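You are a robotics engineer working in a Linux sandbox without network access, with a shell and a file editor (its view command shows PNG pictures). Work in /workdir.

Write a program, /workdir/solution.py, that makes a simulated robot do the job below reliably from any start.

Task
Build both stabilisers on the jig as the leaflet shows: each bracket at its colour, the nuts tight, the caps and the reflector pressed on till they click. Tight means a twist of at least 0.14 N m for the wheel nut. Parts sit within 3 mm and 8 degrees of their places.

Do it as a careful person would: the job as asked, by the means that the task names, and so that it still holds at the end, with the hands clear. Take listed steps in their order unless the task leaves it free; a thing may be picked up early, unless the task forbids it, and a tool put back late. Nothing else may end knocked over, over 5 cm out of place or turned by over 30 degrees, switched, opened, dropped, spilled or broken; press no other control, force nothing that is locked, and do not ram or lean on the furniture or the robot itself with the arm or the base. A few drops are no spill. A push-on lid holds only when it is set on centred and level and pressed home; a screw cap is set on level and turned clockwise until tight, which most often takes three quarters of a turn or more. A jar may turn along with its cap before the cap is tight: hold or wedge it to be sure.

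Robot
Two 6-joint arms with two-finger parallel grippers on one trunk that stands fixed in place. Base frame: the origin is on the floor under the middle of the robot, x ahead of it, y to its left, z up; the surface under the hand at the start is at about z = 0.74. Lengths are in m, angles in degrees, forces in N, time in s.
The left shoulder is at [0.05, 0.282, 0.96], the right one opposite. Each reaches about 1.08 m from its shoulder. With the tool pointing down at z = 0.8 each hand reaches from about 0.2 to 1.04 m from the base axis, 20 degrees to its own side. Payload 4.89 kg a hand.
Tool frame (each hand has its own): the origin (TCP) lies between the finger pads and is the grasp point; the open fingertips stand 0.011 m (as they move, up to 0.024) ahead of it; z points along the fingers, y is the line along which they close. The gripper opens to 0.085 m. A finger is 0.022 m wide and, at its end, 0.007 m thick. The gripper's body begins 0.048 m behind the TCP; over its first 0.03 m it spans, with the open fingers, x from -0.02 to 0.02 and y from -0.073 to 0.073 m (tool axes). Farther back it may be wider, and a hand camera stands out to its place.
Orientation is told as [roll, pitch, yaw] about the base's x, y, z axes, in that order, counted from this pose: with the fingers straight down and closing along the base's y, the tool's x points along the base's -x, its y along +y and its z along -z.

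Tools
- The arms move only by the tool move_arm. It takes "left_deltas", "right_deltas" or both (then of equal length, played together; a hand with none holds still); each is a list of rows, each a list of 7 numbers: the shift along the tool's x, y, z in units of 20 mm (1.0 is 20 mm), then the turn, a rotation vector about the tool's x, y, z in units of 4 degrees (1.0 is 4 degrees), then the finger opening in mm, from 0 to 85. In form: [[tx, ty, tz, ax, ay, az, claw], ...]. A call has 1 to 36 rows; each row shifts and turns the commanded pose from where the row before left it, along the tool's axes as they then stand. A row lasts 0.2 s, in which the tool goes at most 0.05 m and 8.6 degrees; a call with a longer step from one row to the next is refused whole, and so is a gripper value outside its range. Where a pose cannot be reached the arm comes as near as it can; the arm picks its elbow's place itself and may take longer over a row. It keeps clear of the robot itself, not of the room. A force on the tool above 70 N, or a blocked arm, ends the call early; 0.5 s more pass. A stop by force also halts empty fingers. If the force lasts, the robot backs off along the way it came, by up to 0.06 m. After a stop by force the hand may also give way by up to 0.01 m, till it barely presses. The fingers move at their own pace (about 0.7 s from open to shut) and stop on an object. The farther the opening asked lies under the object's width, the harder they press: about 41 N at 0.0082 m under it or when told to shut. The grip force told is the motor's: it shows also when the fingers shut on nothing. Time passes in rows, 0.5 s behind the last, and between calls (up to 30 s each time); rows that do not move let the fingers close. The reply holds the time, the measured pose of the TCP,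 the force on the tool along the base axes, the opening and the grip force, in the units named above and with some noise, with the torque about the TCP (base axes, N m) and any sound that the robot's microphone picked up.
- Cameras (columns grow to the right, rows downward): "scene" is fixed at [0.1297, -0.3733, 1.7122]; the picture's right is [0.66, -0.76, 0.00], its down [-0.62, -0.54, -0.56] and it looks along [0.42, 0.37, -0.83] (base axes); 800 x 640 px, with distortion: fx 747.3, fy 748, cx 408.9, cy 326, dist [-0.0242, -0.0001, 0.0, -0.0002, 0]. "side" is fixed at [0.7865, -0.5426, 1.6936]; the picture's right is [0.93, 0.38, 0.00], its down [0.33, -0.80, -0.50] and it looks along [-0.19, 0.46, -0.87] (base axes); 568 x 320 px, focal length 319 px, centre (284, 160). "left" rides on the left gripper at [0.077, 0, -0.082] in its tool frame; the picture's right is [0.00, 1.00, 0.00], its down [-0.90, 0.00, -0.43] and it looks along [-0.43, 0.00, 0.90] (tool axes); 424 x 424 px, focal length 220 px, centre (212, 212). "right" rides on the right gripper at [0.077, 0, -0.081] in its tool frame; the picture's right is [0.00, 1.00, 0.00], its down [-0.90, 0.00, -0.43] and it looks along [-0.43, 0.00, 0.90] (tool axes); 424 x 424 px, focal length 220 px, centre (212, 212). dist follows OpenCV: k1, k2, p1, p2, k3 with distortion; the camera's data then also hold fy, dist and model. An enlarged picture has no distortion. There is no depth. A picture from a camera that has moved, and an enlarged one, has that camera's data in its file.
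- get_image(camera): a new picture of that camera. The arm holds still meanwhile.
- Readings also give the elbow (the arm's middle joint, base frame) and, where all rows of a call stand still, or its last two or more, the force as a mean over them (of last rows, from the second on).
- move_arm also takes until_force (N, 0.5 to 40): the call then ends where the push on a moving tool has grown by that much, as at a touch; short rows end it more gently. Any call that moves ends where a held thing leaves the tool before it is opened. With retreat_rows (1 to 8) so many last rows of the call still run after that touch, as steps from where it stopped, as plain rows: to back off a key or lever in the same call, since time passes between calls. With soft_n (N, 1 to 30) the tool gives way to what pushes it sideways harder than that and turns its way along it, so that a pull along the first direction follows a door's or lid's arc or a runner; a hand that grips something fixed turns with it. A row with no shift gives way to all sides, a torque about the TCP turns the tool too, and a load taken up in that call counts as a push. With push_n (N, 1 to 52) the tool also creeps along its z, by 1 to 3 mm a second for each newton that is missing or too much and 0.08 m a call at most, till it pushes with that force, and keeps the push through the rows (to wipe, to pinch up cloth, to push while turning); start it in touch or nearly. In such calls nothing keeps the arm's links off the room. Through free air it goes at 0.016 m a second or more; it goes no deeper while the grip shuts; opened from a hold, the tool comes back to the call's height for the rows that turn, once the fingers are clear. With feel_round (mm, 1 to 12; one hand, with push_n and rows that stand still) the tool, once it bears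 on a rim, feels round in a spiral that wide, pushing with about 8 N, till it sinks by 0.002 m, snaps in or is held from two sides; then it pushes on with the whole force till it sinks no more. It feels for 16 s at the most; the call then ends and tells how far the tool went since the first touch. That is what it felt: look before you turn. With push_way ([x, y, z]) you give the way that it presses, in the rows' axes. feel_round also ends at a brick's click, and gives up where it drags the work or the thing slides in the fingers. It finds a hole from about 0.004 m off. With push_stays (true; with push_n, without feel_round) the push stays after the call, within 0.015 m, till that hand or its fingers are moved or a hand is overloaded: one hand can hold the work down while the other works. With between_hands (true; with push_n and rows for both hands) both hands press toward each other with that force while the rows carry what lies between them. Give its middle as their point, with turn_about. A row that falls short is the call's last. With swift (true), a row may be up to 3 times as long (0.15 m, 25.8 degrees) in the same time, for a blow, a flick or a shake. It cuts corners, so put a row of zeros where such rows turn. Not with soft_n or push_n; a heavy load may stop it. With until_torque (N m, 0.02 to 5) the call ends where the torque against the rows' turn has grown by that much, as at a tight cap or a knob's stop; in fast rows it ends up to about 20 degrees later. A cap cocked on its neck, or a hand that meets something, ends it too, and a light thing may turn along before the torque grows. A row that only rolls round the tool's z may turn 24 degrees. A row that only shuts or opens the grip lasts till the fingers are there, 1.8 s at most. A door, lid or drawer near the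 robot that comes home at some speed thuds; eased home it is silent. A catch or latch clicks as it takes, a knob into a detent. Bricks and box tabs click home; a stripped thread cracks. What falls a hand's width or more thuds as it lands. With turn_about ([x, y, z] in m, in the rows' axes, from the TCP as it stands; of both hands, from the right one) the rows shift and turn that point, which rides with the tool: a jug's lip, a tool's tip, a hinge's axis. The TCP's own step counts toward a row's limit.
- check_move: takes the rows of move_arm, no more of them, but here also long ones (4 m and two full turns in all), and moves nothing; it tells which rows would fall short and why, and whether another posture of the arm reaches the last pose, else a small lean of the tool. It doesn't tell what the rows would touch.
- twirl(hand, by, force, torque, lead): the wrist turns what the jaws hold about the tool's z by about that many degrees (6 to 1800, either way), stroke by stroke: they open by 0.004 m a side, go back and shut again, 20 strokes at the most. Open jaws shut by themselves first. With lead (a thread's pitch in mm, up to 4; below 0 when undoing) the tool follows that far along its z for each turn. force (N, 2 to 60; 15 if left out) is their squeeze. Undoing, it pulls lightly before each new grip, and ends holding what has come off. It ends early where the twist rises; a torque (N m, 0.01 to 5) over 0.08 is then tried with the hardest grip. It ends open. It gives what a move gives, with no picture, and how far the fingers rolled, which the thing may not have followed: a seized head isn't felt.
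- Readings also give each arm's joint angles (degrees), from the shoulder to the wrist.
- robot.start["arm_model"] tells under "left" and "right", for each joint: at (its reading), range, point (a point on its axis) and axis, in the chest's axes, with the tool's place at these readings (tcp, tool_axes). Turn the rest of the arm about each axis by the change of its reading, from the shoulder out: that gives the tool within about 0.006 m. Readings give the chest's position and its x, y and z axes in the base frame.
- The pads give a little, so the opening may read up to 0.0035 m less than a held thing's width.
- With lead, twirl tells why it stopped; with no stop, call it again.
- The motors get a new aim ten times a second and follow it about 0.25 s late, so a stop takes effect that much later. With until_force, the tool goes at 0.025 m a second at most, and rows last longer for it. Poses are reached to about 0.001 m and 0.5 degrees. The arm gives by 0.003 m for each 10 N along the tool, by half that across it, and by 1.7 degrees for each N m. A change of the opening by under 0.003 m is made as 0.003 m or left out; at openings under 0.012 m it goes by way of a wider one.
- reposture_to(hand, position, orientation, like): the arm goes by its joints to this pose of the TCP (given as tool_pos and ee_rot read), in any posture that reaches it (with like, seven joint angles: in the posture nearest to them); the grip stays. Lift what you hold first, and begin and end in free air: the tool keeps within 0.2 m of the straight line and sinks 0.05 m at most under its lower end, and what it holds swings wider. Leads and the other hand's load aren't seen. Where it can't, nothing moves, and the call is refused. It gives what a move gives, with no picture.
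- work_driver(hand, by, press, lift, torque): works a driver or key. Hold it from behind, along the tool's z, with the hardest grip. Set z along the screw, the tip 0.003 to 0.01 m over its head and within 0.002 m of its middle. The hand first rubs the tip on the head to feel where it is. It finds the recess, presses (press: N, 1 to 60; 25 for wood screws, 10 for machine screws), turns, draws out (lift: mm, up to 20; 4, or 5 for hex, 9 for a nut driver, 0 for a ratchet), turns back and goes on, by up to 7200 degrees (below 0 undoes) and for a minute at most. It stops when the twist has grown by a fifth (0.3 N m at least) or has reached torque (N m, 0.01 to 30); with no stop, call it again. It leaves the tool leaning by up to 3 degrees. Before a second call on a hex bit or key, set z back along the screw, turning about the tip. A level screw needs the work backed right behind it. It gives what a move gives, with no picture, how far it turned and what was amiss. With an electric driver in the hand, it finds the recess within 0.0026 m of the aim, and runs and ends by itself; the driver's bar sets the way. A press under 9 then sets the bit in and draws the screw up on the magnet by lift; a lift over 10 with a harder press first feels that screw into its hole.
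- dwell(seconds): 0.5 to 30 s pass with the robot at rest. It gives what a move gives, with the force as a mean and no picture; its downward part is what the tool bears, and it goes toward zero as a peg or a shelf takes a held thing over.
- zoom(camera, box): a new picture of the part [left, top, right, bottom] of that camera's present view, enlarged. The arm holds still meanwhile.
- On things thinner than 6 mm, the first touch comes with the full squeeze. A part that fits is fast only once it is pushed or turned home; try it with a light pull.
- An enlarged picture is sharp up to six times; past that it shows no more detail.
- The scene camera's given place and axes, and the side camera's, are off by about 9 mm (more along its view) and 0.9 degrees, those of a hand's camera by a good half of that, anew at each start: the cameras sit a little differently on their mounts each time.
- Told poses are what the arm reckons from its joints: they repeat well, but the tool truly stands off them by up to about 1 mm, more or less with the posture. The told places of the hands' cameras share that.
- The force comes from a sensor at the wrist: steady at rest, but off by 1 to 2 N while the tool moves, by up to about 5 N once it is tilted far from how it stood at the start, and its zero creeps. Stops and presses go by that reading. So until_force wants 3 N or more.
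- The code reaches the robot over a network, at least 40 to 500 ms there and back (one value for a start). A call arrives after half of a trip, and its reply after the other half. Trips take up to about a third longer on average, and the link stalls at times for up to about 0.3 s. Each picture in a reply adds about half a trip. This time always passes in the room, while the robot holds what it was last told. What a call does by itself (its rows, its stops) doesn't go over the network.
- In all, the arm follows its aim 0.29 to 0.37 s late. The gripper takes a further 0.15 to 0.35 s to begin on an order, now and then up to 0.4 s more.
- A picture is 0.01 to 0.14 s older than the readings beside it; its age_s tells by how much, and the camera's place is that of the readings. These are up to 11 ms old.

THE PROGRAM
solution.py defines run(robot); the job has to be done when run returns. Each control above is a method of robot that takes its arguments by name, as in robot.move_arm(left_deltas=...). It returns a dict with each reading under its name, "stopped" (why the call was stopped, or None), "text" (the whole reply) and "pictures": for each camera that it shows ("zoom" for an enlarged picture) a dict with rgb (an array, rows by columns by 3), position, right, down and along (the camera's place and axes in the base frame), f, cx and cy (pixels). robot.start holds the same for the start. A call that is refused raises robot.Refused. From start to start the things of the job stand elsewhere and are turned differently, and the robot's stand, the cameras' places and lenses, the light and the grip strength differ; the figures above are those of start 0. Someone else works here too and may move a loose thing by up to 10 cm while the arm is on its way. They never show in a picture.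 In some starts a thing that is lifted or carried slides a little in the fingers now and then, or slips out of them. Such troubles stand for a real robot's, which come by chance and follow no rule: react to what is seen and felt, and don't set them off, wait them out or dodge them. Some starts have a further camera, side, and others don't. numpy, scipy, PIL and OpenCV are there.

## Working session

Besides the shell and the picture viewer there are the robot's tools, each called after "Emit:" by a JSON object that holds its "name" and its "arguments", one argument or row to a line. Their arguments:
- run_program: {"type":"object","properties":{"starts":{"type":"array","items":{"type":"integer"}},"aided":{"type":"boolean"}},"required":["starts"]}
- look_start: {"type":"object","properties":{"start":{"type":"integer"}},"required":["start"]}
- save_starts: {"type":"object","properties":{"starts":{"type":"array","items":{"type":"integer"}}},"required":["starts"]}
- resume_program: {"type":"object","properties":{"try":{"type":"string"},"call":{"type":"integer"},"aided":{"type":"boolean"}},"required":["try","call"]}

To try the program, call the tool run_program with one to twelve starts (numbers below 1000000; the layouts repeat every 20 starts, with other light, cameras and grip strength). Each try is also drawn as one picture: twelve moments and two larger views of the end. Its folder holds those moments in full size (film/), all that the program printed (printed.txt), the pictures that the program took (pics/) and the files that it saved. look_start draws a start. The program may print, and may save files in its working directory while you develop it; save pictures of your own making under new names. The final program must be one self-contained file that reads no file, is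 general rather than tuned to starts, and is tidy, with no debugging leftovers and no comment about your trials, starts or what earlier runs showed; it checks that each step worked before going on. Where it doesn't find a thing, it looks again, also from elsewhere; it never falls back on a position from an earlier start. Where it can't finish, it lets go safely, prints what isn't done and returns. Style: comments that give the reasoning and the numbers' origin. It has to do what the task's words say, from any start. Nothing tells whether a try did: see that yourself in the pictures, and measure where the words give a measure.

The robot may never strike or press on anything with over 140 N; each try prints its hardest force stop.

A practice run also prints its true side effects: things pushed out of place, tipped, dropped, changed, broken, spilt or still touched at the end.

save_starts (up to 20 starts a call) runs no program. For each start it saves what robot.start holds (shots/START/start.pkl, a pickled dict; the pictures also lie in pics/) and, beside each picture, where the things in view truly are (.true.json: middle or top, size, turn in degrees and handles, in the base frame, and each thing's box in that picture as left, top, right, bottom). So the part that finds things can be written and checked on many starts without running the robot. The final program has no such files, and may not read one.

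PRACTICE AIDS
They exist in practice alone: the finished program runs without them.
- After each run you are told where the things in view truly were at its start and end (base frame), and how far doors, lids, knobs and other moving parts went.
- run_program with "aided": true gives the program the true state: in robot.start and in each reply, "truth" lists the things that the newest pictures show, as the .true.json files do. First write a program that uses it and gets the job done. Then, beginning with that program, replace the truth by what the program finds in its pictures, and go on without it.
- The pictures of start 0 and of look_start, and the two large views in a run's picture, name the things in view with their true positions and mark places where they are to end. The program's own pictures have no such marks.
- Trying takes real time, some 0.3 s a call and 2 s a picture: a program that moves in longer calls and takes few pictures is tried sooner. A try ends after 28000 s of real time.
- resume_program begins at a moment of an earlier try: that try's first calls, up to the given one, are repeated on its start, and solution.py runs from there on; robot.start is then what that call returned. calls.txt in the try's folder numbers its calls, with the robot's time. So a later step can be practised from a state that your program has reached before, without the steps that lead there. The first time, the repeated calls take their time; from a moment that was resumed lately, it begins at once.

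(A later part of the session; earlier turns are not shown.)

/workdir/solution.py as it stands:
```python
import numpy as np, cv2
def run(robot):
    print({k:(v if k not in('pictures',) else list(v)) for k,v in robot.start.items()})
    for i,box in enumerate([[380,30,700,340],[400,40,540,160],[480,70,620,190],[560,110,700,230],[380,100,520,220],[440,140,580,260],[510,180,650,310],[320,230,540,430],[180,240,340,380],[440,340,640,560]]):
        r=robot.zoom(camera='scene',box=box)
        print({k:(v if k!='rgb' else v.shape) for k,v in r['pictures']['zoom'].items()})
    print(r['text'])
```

```bash
cd /workdir; mkdir -p tmp; python3 - <<'EOF'
import cv2,numpy as np
for g in range(5):
    ims=[]
    for s in range(g*4,g*4+4):
        im=cv2.imread(f'shots/{s}/pics/000_scene.png')
        print(s,im.shape)
        im=cv2.resize(im,(800,640))
        cv2.putText(im,str(s),(10,30),0,1,(0,255,255),2)
        ims.append(im)
    cv2.imwrite(f'tmp/m{g}.png',np.vstack([np.hstack(ims[:2]),np.hstack(ims[2:])]))
import pickle
for s in range(20):
    st=pickle.load(open(f'shots/{s}/start.pkl','rb'))
    p=st['pictures']
    print(s,list(p),p['scene']['position'],p['scene']['f'],p['scene'].get('dist'), p['left']['f'], p['left']['rgb'].shape,p['right']['f'], p['side']['position'] if 'side' in p else None)
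EOF
```

```text
0 (640, 800, 3)
1 (640, 800, 3)
2 (640, 800, 3)
3 (640, 800, 3)
4 (640, 800, 3)
5 (640, 800, 3)
6 (640, 800, 3)
7 (640, 800, 3)
8 (640, 800, 3)
9 (640, 800, 3)
10 (640, 800, 3)
11 (640, 800, 3)
12 (640, 800, 3)
13 (640, 800, 3)
14 (640, 800, 3)
15 (640, 800, 3)
16 (640, 800, 3)
17 (640, 800, 3)
18 (640, 800, 3)
19 (640, 800, 3)
0 ['scene', 'right', 'left', 'side'] [ 0.1297 -0.3733  1.7122] 747.3 [-0.0242 -0.0001  0.     -0.0002  0.    ] 220.3 (424, 424, 3) 220.3 [ 0.7865 -0.5426  1.6936]
1 ['scene', 'right', 'left', 'side'] [0.7599 0.9546 1.968 ] 840.0 [-0.0242 -0.0001  0.     -0.0002  0.    ] 220.3 (424, 424, 3) 220.3 [ 0.206  -0.874   1.0887]
2 ['scene', 'right', 'left', 'side'] [0.9029 0.74   1.5246] 687.0 [-0.0242 -0.0001  0.     -0.0002  0.    ] 220.3 (424, 424, 3) 220.3 [ 0.2785 -0.4383  1.7336]
3 ['scene', 'right', 'left', 'side'] [ 0.8111 -1.144   1.7334] 840.0 [-0.0242 -0.0001  0.     -0.0002  0.    ] 220.3 (424, 424, 3) 220.3 [ 0.3136 -0.2324  1.8106]
4 ['scene', 'right', 'left', 'side'] [0.0192 0.9624 1.755 ] 840.0 [-0.0242 -0.0001  0.     -0.0002  0.    ] 220.3 (424, 424, 3) 220.3 [0.7757 0.832  1.5428]
5 ['scene', 'right', 'left', 'side'] [0.5513 1.0345 1.8132] 840.0 [-0.0242 -0.0001  0.     -0.0002  0.    ] 220.3 (424, 424, 3) 220.3 [ 0.0831 -0.6671  1.0969]
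6 ['scene', 'right', 'left', 'side'] [ 0.3494 -0.9175  1.4272] 677.9 [-0.0242 -0.0001  0.     -0.0002  0.    ] 220.3 (424, 424, 3) 220.3 [0.3562 0.7227 1.4274]
7 ['scene', 'right', 'left', 'side'] [ 0.8585 -0.5493  1.6693] 659.3 [-0.0242 -0.0001  0.     -0.0002  0.    ] 220.3 (424, 424, 3) 220.3 [0.3275 0.9199 1.1433]
8 ['scene', 'right', 'left', 'side'] [ 0.8778 -1.1183  1.816 ] 840.0 [-0.0242 -0.0001  0.     -0.0002  0.    ] 220.3 (424, 424, 3) 220.3 [ 0.4157 -0.099   1.9342]
9 ['scene', 'right', 'left', 'side'] [0.4248 0.8319 1.5158] 772.6 [-0.0242 -0.0001  0.     -0.0002  0.    ] 220.3 (424, 424, 3) 220.3 [ 0.2448 -0.2259  1.8757]
10 ['scene', 'right', 'left', 'side'] [ 0.7418 -0.8063  1.5192] 686.4 [-0.0242 -0.0001  0.     -0.0002  0.    ] 220.3 (424, 424, 3) 220.3 [ 0.2912 -0.1374  1.8703]
11 ['scene', 'right', 'left', 'side'] [0.9232 0.9622 1.7751] 840.0 [-0.0242 -0.0001  0.     -0.0002  0.    ] 220.3 (424, 424, 3) 220.3 [ 0.4234 -0.1382  1.8842]
12 ['scene', 'right', 'left', 'side'] [0.1507 0.6849 1.3948] 728.2 [-0.0242 -0.0001  0.     -0.0002  0.    ] 220.3 (424, 424, 3) 220.3 [ 0.2253 -0.9573  1.5651]
13 ['scene', 'right', 'left', 'side'] [ 0.1856 -0.7998  1.5233] 673.1 [-0.0242 -0.0001  0.     -0.0002  0.    ] 220.3 (424, 424, 3) 220.3 [ 0.2561 -0.0851  1.9041]
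14 ['scene', 'right', 'left', 'side'] [0.7149 0.6948 1.4995] 670.7 [-0.0242 -0.0001  0.     -0.0002  0.    ] 220.3 (424, 424, 3) 220.3 [ 0.2571 -0.3018  1.8509]
15 ['scene', 'right', 'left', 'side'] [0.9671 0.6801 1.9687] 818.0 [-0.0242 -0.0001  0.     -0.0002  0.    ] 220.3 (424, 424, 3) 220.3 [ 0.3426 -0.6178  1.6971]
16 ['scene', 'right', 'left', 'side'] [0.6017 0.6722 1.5052] 630.2 [-0.0242 -0.0001  0.     -0.0002  0.    ] 220.3 (424, 424, 3) 220.3 [0.0226 1.0772 1.966 ]
17 ['scene', 'right', 'left', 'side'] [0.3118 0.6858 1.5575] 772.5 [-0.0242 -0.0001  0.     -0.0002  0.    ] 220.3 (424, 424, 3) 220.3 [ 0.0553 -1.1216  1.6328]
18 ['scene', 'right', 'left', 'side'] [ 0.3519 -0.2125  1.9039] 794.6 [-0.0242 -0.0001  0.     -0.0002  0.    ] 220.3 (424, 424, 3) 220.3 [0.7999 0.7918 1.5594]
19 ['scene', 'right', 'left', 'side'] [0.002  0.6756 1.4762] 831.9 [-0.0242 -0.0001  0.     -0.0002  0.    ] 220.3 (424, 424, 3) 220.3 [ 0.1339 -0.3659  1.7088]
```

View /workdir/tmp/m0.png

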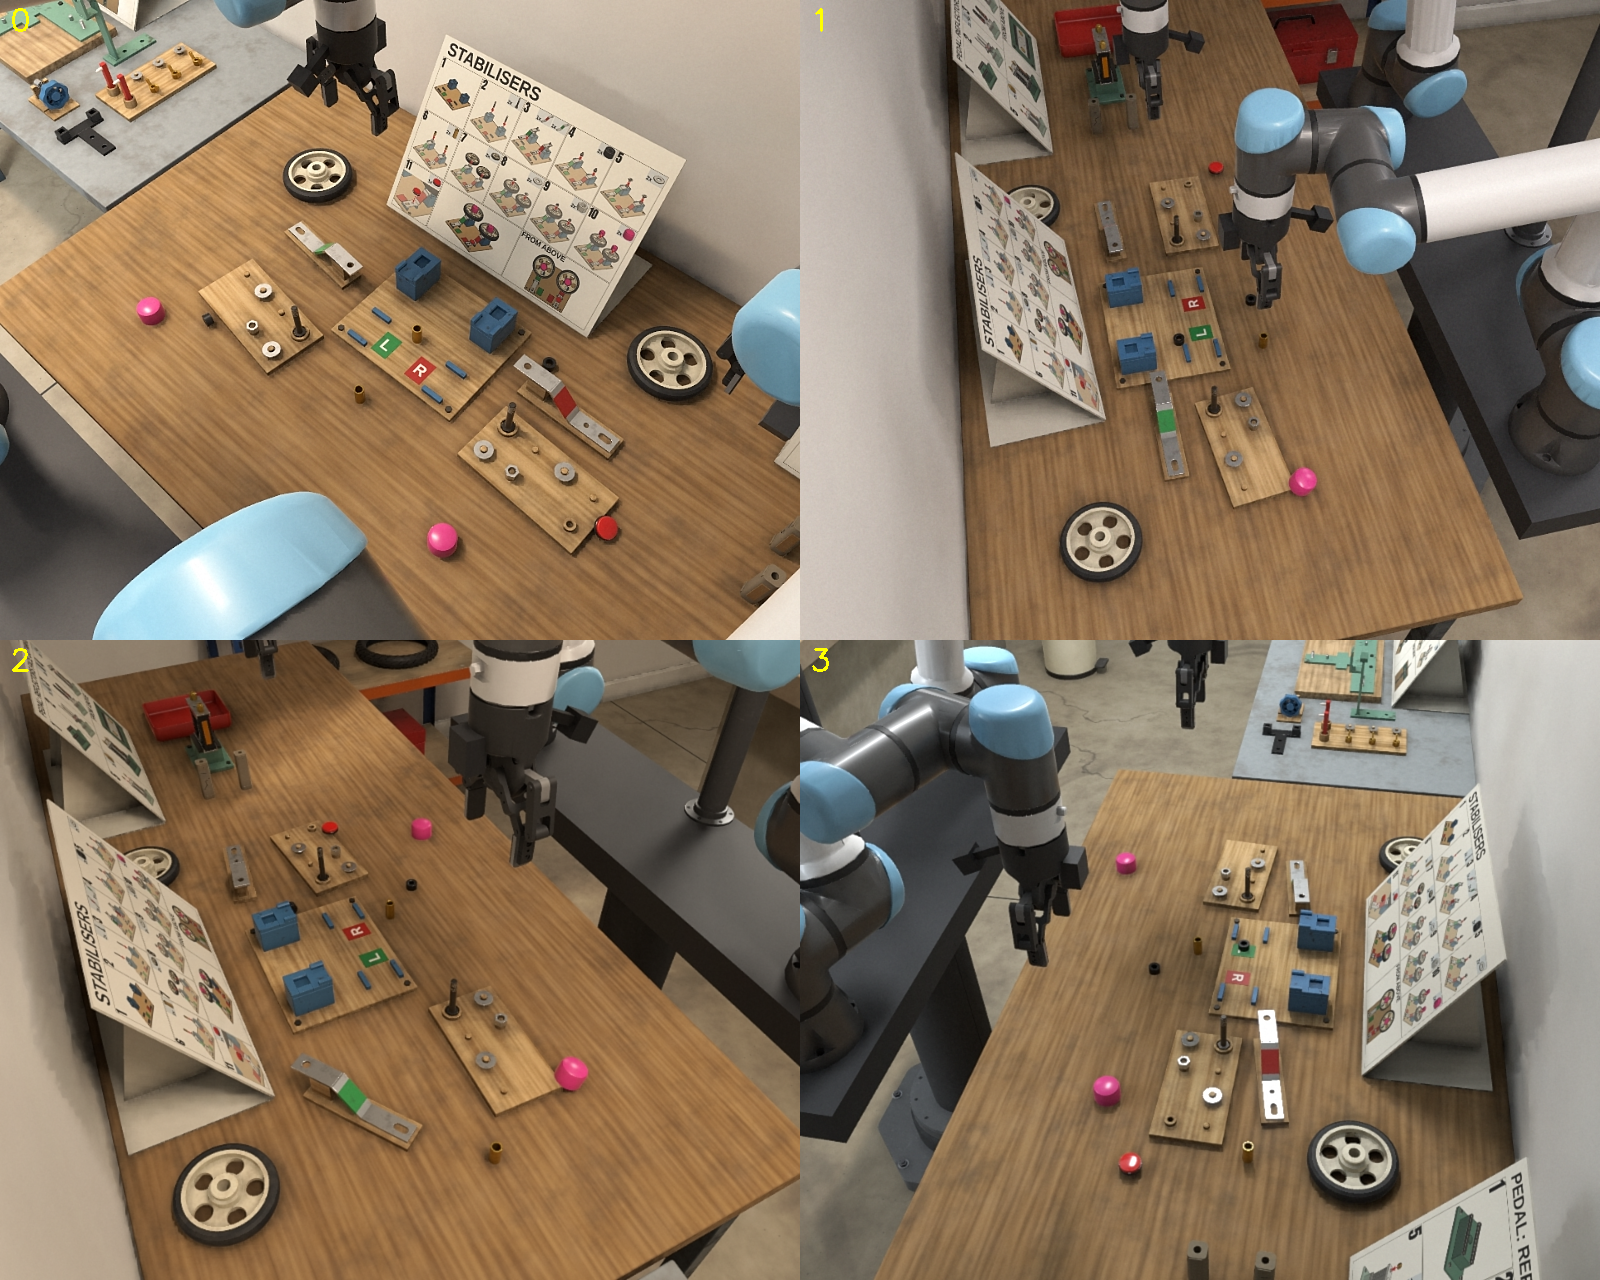

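View /workdir/tmp/m1.png

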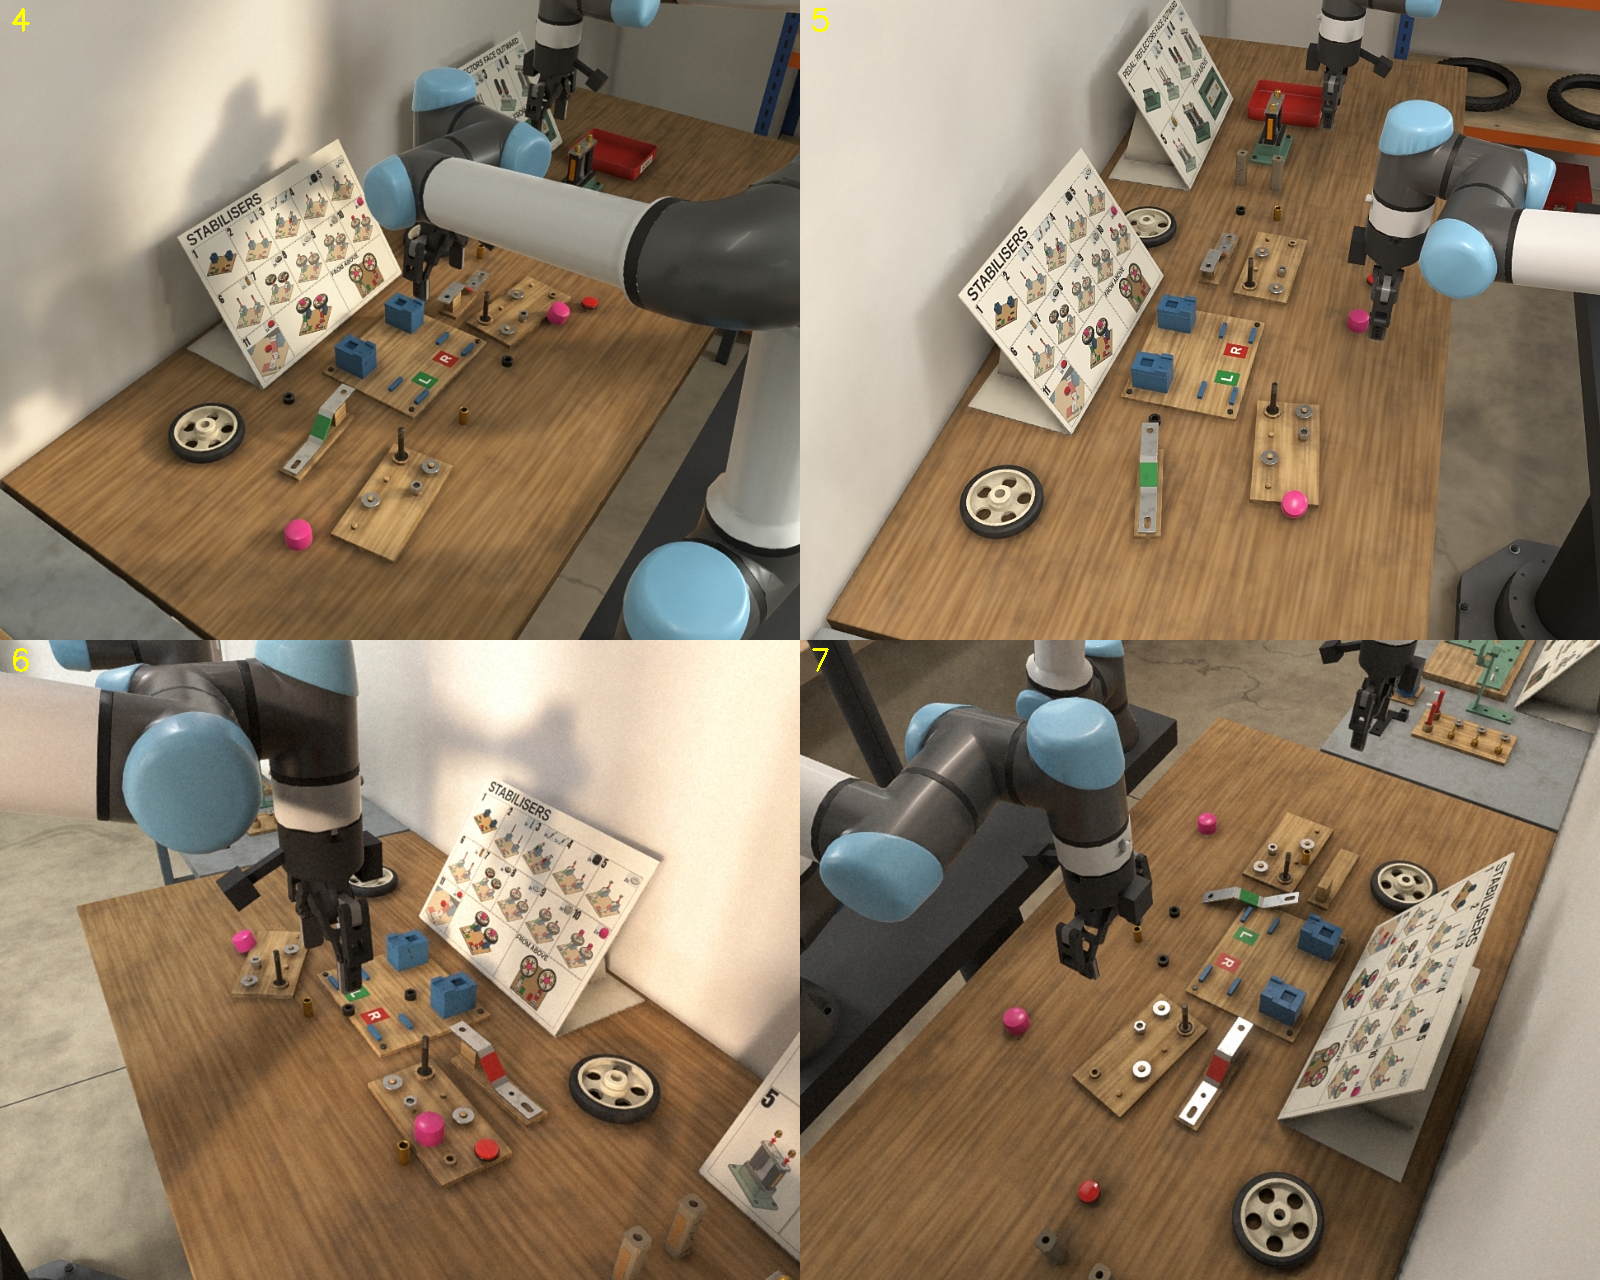

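View /workdir/tmp/m2.png

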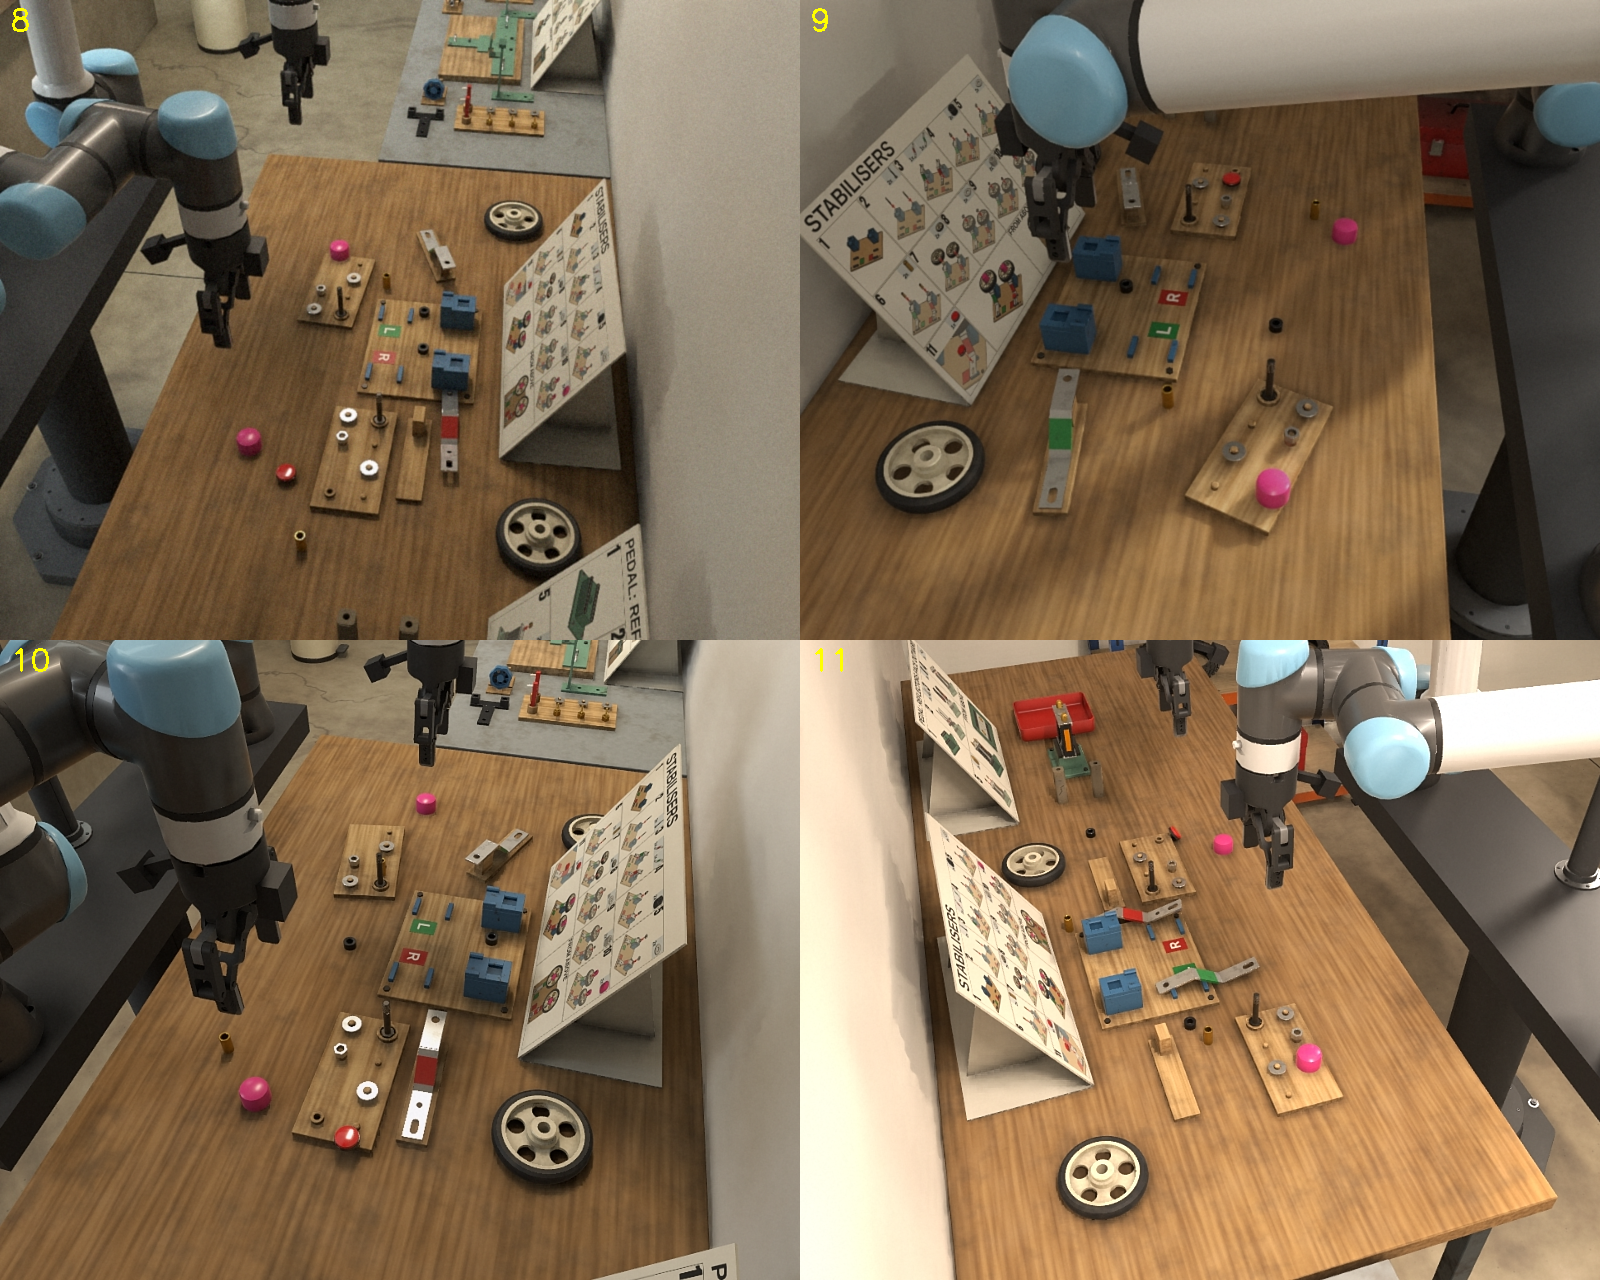

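View /workdir/tmp/m3.png

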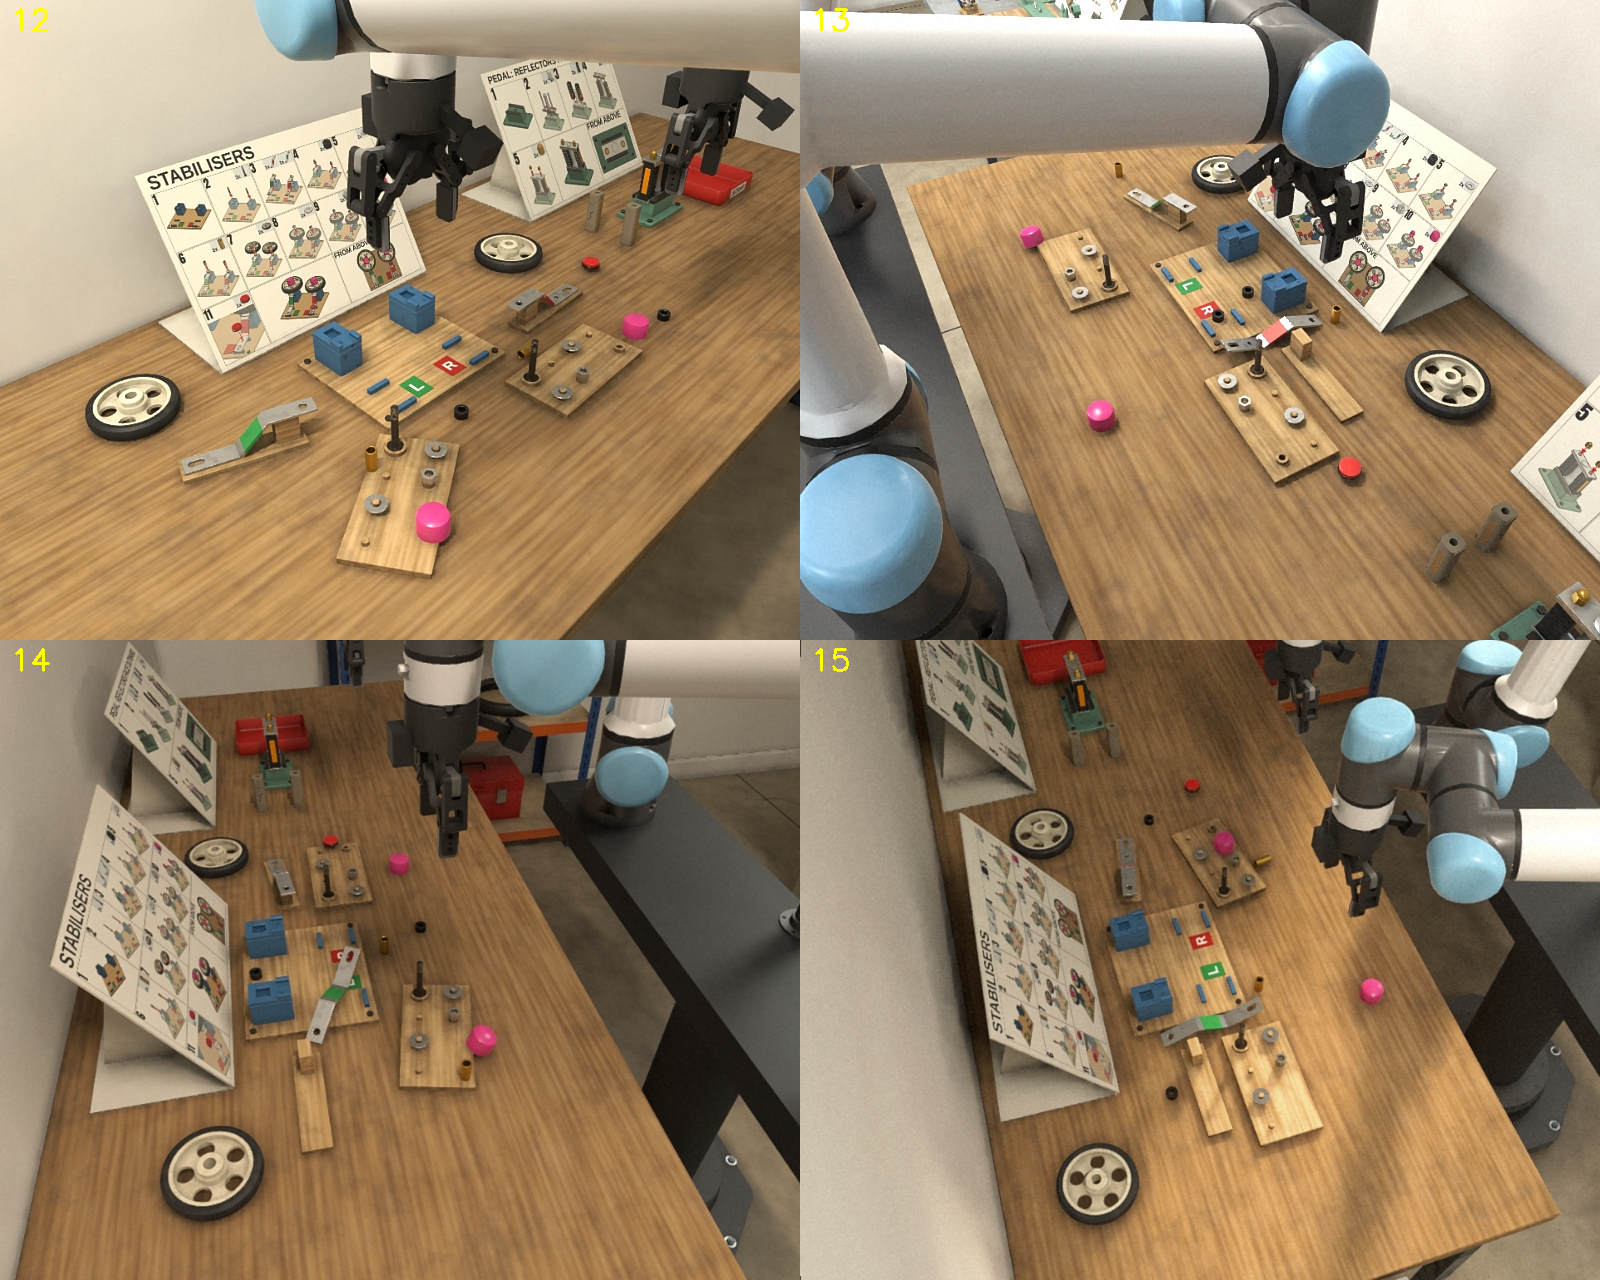

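View /workdir/tmp/m4.png

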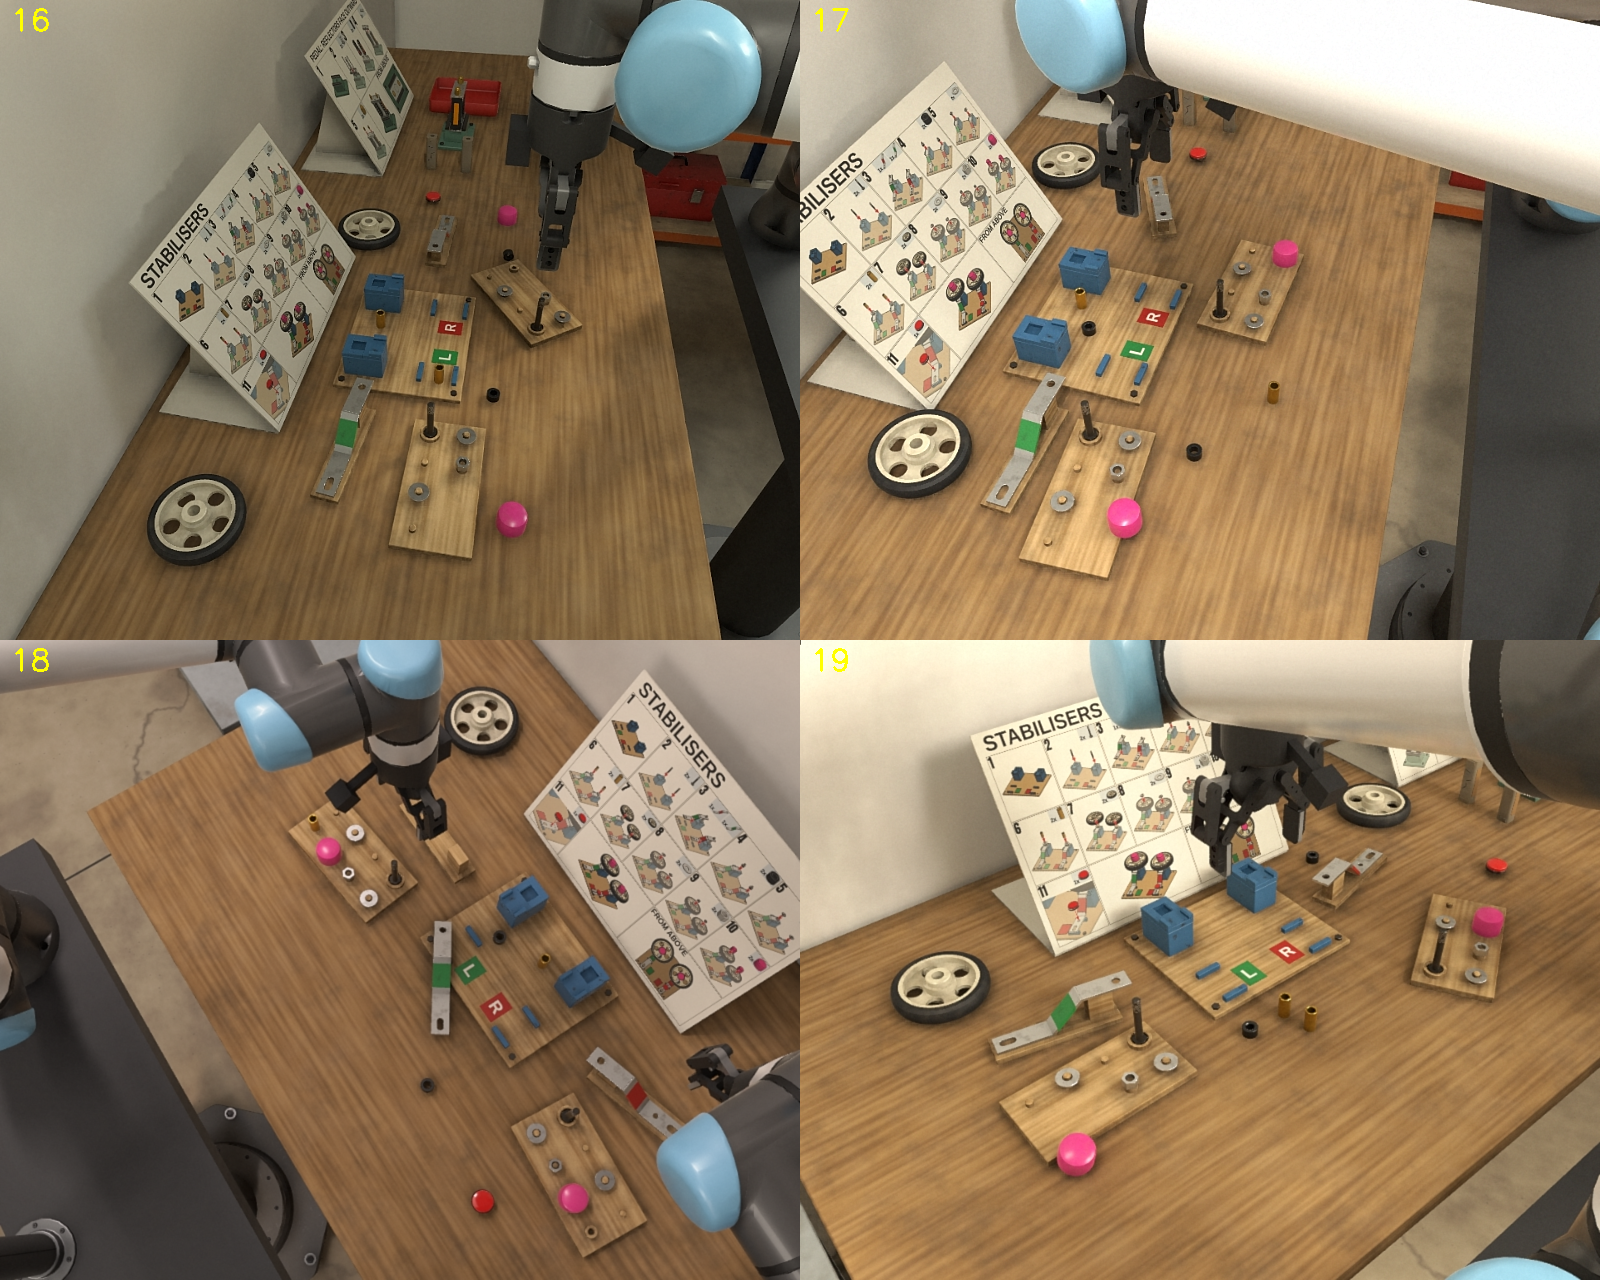

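```bash
cd /workdir
mkdir -p exp; cat > exp/base.py <<'EOF'
import numpy as np, cv2, time, pickle
from scipy.spatial.transform import Rotation as Rot
R0=np.diag([-1.,1,-1])
def rpy(r,p,y): return Rot.from_euler('xyz',[r,p,y],degrees=True).as_matrix()@R0
class A:
    def __init__(s,robot,side): s.r=robot; s.side=side; s.last=robot.start; s.grip=85
    def pose(s):
        return np.array(s.last[s.side+'_tool_pos']), rpy(*s.last[s.side+'_ee_rot'])
    def rows(s,p,R,grip=None,step=0.045,astep=8):
        p0,Rr=s.pose()
        if grip is not None: s.grip=grip
        rv=Rot.from_matrix(Rr.T@R).as_rotvec(degrees=True)
        n=int(max(1,np.ceil(np.linalg.norm(p-p0)/step),np.ceil(np.linalg.norm(rv)/astep)))
        out=[]
        for i in range(n):
            Ri=Rr@Rot.from_rotvec(rv*i/n,degrees=True).as_matrix()
            out.append([*(Ri.T@(p-p0)/n/0.02),*(rv/n/4),s.grip])
        return [[float(x) for x in r] for r in out]
    def go(s,p,R=None,grip=None,step=0.045,**kw):
        if R is None: R=s.pose()[1]
        p=np.array(p,float)
        t=time.time()
        s.last=s.r.move_arm(**{s.side+'_deltas':s.rows(p,R,grip,step)},**kw)
        q,Q=s.pose()
        print('go',s.side,p.round(4),'err mm',((q-p)*1000).round(2),Rot.from_matrix(Q@R.T).as_rotvec(degrees=True).round(2),'F',s.last[s.side+'_wrist_force'],'w',s.last[s.side+'_grip_width'],s.last['stopped'],'t',s.last['clock'],'real',round(time.time()-t,2),list(s.last.get('pictures',{})))
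        return s.last
    def pic(s):
        t=time.time()
        s.last=s.r.get_image(camera=s.side); print('pic',round(time.time()-t,2)); return s.last['pictures'][s.side]
    def zoom(s,box,cam=None):
        t=time.time()
        r=s.r.zoom(camera=cam or s.side,box=[float(b) for b in box]); p=r['pictures']['zoom']; print('zoom',box,p['rgb'].shape,p['f'],p['cx'],p['cy'],round(time.time()-t,2)); return p
EOF
cat exp/base.py > solution.py; cat >> solution.py <<'EOF'
def run(robot):
    import os
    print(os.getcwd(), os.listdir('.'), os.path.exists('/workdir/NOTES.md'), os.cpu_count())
    print([m for m in dir(robot) if not m.startswith('_')])
    L=A(robot,'left')
    r=L.go([0.60,0.2,1.0],rpy(0,0,0)); print(r['text']); print(r.keys())
    L.go([0.60,0.2,1.0],rpy(0,0,0))
    L.pic()
    r=robot.zoom(camera='left',box=[100,100,200,200]); print(r.keys(), r['text'])
    L.zoom([0,0,424,424]); L.zoom([0,0,424,300]); L.zoom([100.5,100.5,171.2,171.2]); L.zoom([100,100,130,130])
    for b in ([-20,-20,100,100],[380,380,460,460]):
        try: L.zoom(b)
        except Exception as e: print('ERR',e)
    for (p,o) in [([0.62,0.2,0.95],(0,0,0)),([0.62,0.1,0.95],(0,0,0)),([0.54,0.15,0.95],(0,0,0)),([0.58,0.15,0.95],(0,0,60)),([0.58,0.15,0.95],(0,0,-60)),([0.58,0.15,0.95],(0,0,-150)),([0.58,0.15,0.95],(0,20,0)),([0.58,0.15,0.95],(20,0,0)),([0.58,0.15,0.95],(-20,0,0))]:
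        L.go(p,rpy(*o)); L.pic()
    L.go([0.58,0.15,0.95],rpy(0,0,0))
    r=robot.check_move(left_deltas=[[-30,0,0,0,0,0,85]]); print(r)
    for g in (85,60,40,28,20,15,10,0):
        L.go([0.58,0.15,0.95],rpy(0,0,0),grip=g); robot.dwell(seconds=0.5); L.pic()
EOF
```

```text
(no output)
```

Emit:
{"name": "run_program", "arguments": {
  "starts": [0]
}}

```text
start 0: the program crashed; ended at 4 s after 10 calls; force stops 0; side effects: none; picture: runs/003_start0/film.png
truly, at the start (base frame, m): wheel bolt middle [0.492, 0.188, 0.785], turned -99.0 degrees; green-banded bracket middle [0.628, 0.268, 0.77], turned 173.0 degrees; thick spacer middle [0.416, 0.317, 0.75], turned -104.0 degrees; wheel washer middle [0.507, 0.286, 0.759], turned -99.0 degrees; brass bush middle [0.474, 0.043, 0.755], turned -42.0 degrees; stabiliser wheel middle [0.75, 0.411, 0.755], turned 80.0 degrees; wheel washer middle [0.441, 0.195, 0.759], turned -99.0 degrees; wheel bolt middle [0.574, -0.15, 0.785], turned -93.0 degrees; red-banded bracket middle [0.65, -0.193, 0.77], turned -1.0 degrees; thick spacer middle [0.701, -0.132, 0.746], turned 102.0 degrees; wheel washer middle [0.568, -0.25, 0.759], turned -93.0 degrees; brass bush middle [0.603, 0.046, 0.763], turned 121.0 degrees; stabiliser wheel middle [0.818, -0.268, 0.755], turned 33.0 degrees; wheel washer middle [0.522, -0.147, 0.759], turned -93.0 degrees; wheel nut middle [0.448, 0.245, 0.763], turned -99.0 degrees; hub cap middle [0.366, 0.397, 0.754], turned -148.0 degrees
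truly, at the end (base frame, m): wheel bolt middle [0.492, 0.188, 0.785], turned -99.0 degrees; green-banded bracket middle [0.628, 0.268, 0.77], turned 173.0 degrees; thick spacer middle [0.416, 0.317, 0.75], turned -104.0 degrees; wheel washer middle [0.507, 0.286, 0.759], turned -99.0 degrees; brass bush middle [0.474, 0.043, 0.755], turned -42.0 degrees; stabiliser wheel middle [0.75, 0.411, 0.755], turned 80.0 degrees; wheel washer middle [0.441, 0.195, 0.759], turned -99.0 degrees; wheel bolt middle [0.574, -0.15, 0.785], turned -93.0 degrees; red-banded bracket middle [0.65, -0.193, 0.77], turned -1.0 degrees; thick spacer middle [0.701, -0.132, 0.746], turned 102.0 degrees; wheel washer middle [0.568, -0.25, 0.759], turned -93.0 degrees; brass bush middle [0.603, 0.046, 0.763], turned 121.0 degrees; stabiliser wheel middle [0.818, -0.268, 0.755], turned 33.0 degrees; wheel washer middle [0.522, -0.147, 0.759], turned -93.0 degrees; wheel nut middle [0.448, 0.245, 0.763], turned -99.0 degrees; hub cap middle [0.366, 0.397, 0.754], turned -148.0 degrees
9999]
left_ee_rot: [0.0, -0.1, 0.0]
left_wrist_force: [-0.1, 0.7, 0.5]
left_moment: [-0.1, 0.0, -0.03]
left_grip_width: 0.0851
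left_finger_force: 0.1
left_joint angles: [8.9, 13.3, 0.0, 96.3, 109.8, 90.0, 8.9]
left_elbow: [0.156, 0.398, 1.374]
right_tool_pos: [0.6091, -0.4063, 1.0775]
right_ee_rot: [0.0, 0.0, 0.0]
right_wrist_force: [-0.1, -0.1, 0.0]
right_moment: [0.01, 0.0, 0.0]
right_grip_width: 0.0851
right_finger_force: 0.1
right_joint angles: [-12.7, 6.2, 0.0, 93.1, 99.3, 90.0, -12.7]
right_elbow: [0.1061, -0.423, 1.3829]
left joints allow a turn about the tool's z of: [180.0, -160.0]
chest position: [-0.0001, -0.0, 0.96]
chest axes: [[1.0, 0.0, 0.0], [0.0, 1.0, 0.0], [0.0, 0.0, 1.0]]
dict_keys(['stopped', 'text', 'clock', 'left_tool_pos', 'left_ee_rot', 'left_wrist_force', 'left_moment', 'left_grip_width', 'left_finger_force', 'left_joint angles', 'left_elbow', 'right_tool_pos', 'right_ee_rot', 'right_wrist_force', 'right_moment', 'right_grip_width', 'right_finger_force', 'right_joint angles', 'right_elbow', "left joints allow a turn about the tool's z of", 'chest position', 'chest axes', 'pictures'])
go left [0.6 0.2 1. ] err mm [ 0.1 -0.1  0. ] [0. 0. 0.] F [-0.1, 0.7, 1.0] w 0.0851 None t 2.4 real 0.45 []
pic 0.37
dict_keys(['stopped', 'text', '4.24 times; it has an f, cx and cy of its own', 'pictures']) 4.24 times; it has an f, cx and cy of its own
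zoom [0, 0, 424, 424] (424, 424, 3) 220.3 212.0 212.0 0.32
zoom [0, 0, 424, 300] (424, 424, 3) 220.3 212.0 212.0 0.31
zoom [100.5, 100.5, 171.2, 171.2] (424, 424, 3) 1321.3 668.7 668.7 0.3
zoom [100, 100, 130, 130] (424, 424, 3) 3113.8 1582.9 1582.9 0.33
ERR -20.0 is not a number from 0 to 424
ERR 460.0 is not a number from 0 to 424
Traceback (most recent call last):
  File "solution.py", line 47, in run
    L.go(p,rpy(*o)); L.pic()
    ~~~~^^^^^^^^^^^
  File "solution.py", line 23, in go
    s.last=s.r.move_arm(**{s.side+'_deltas':s.rows(p,R,grip,step)},**kw)
                                            ~~~~~~^^^^^^^^^^^^^^^
  File "solution.py", line 10, in rows
    p0,Rr=s.pose()
          ~~~~~~^^
  File "solution.py", line 8, in pose
    return np.array(s.last[s.side+'_tool_pos']), rpy(*s.last[s.side+'_ee_rot'])
                    ~~~~~~^^^^^^^^^^^^^^^^^^^^
KeyError: 'left_tool_pos'
```

```bash
cd /workdir; cat runs/002*/printed.txt
```

```text
cat: 'runs/002*/printed.txt': No such file or directory
```

```bash
cd /workdir; head -5 runs/003*/printed.txt; sed -i "s/s.last=s.r.get_image(camera=s.side); print('pic',round(time.time()-t,2)); return s.last\['pictures'\]\[s.side\]/r=s.r.get_image(camera=s.side); return r['pictures'][s.side]/" exp/base.py solution.py
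```

```text
/workdir/runs/003_start0 ['.link', 'solution.py', 'printed.txt', 'pics'] True 2
['Refused', 'start']
go left [0.6 0.2 1. ] err mm [ 0.1 -0.1 -0.1] [ 0.  -0.1  0. ] F [-0.1, 0.7, 0.5] w 0.0851 None t 1.4 real 0.65 []
clock: 1.4
left_tool_pos: [0.6001, 0.1999, 0.9999]
```

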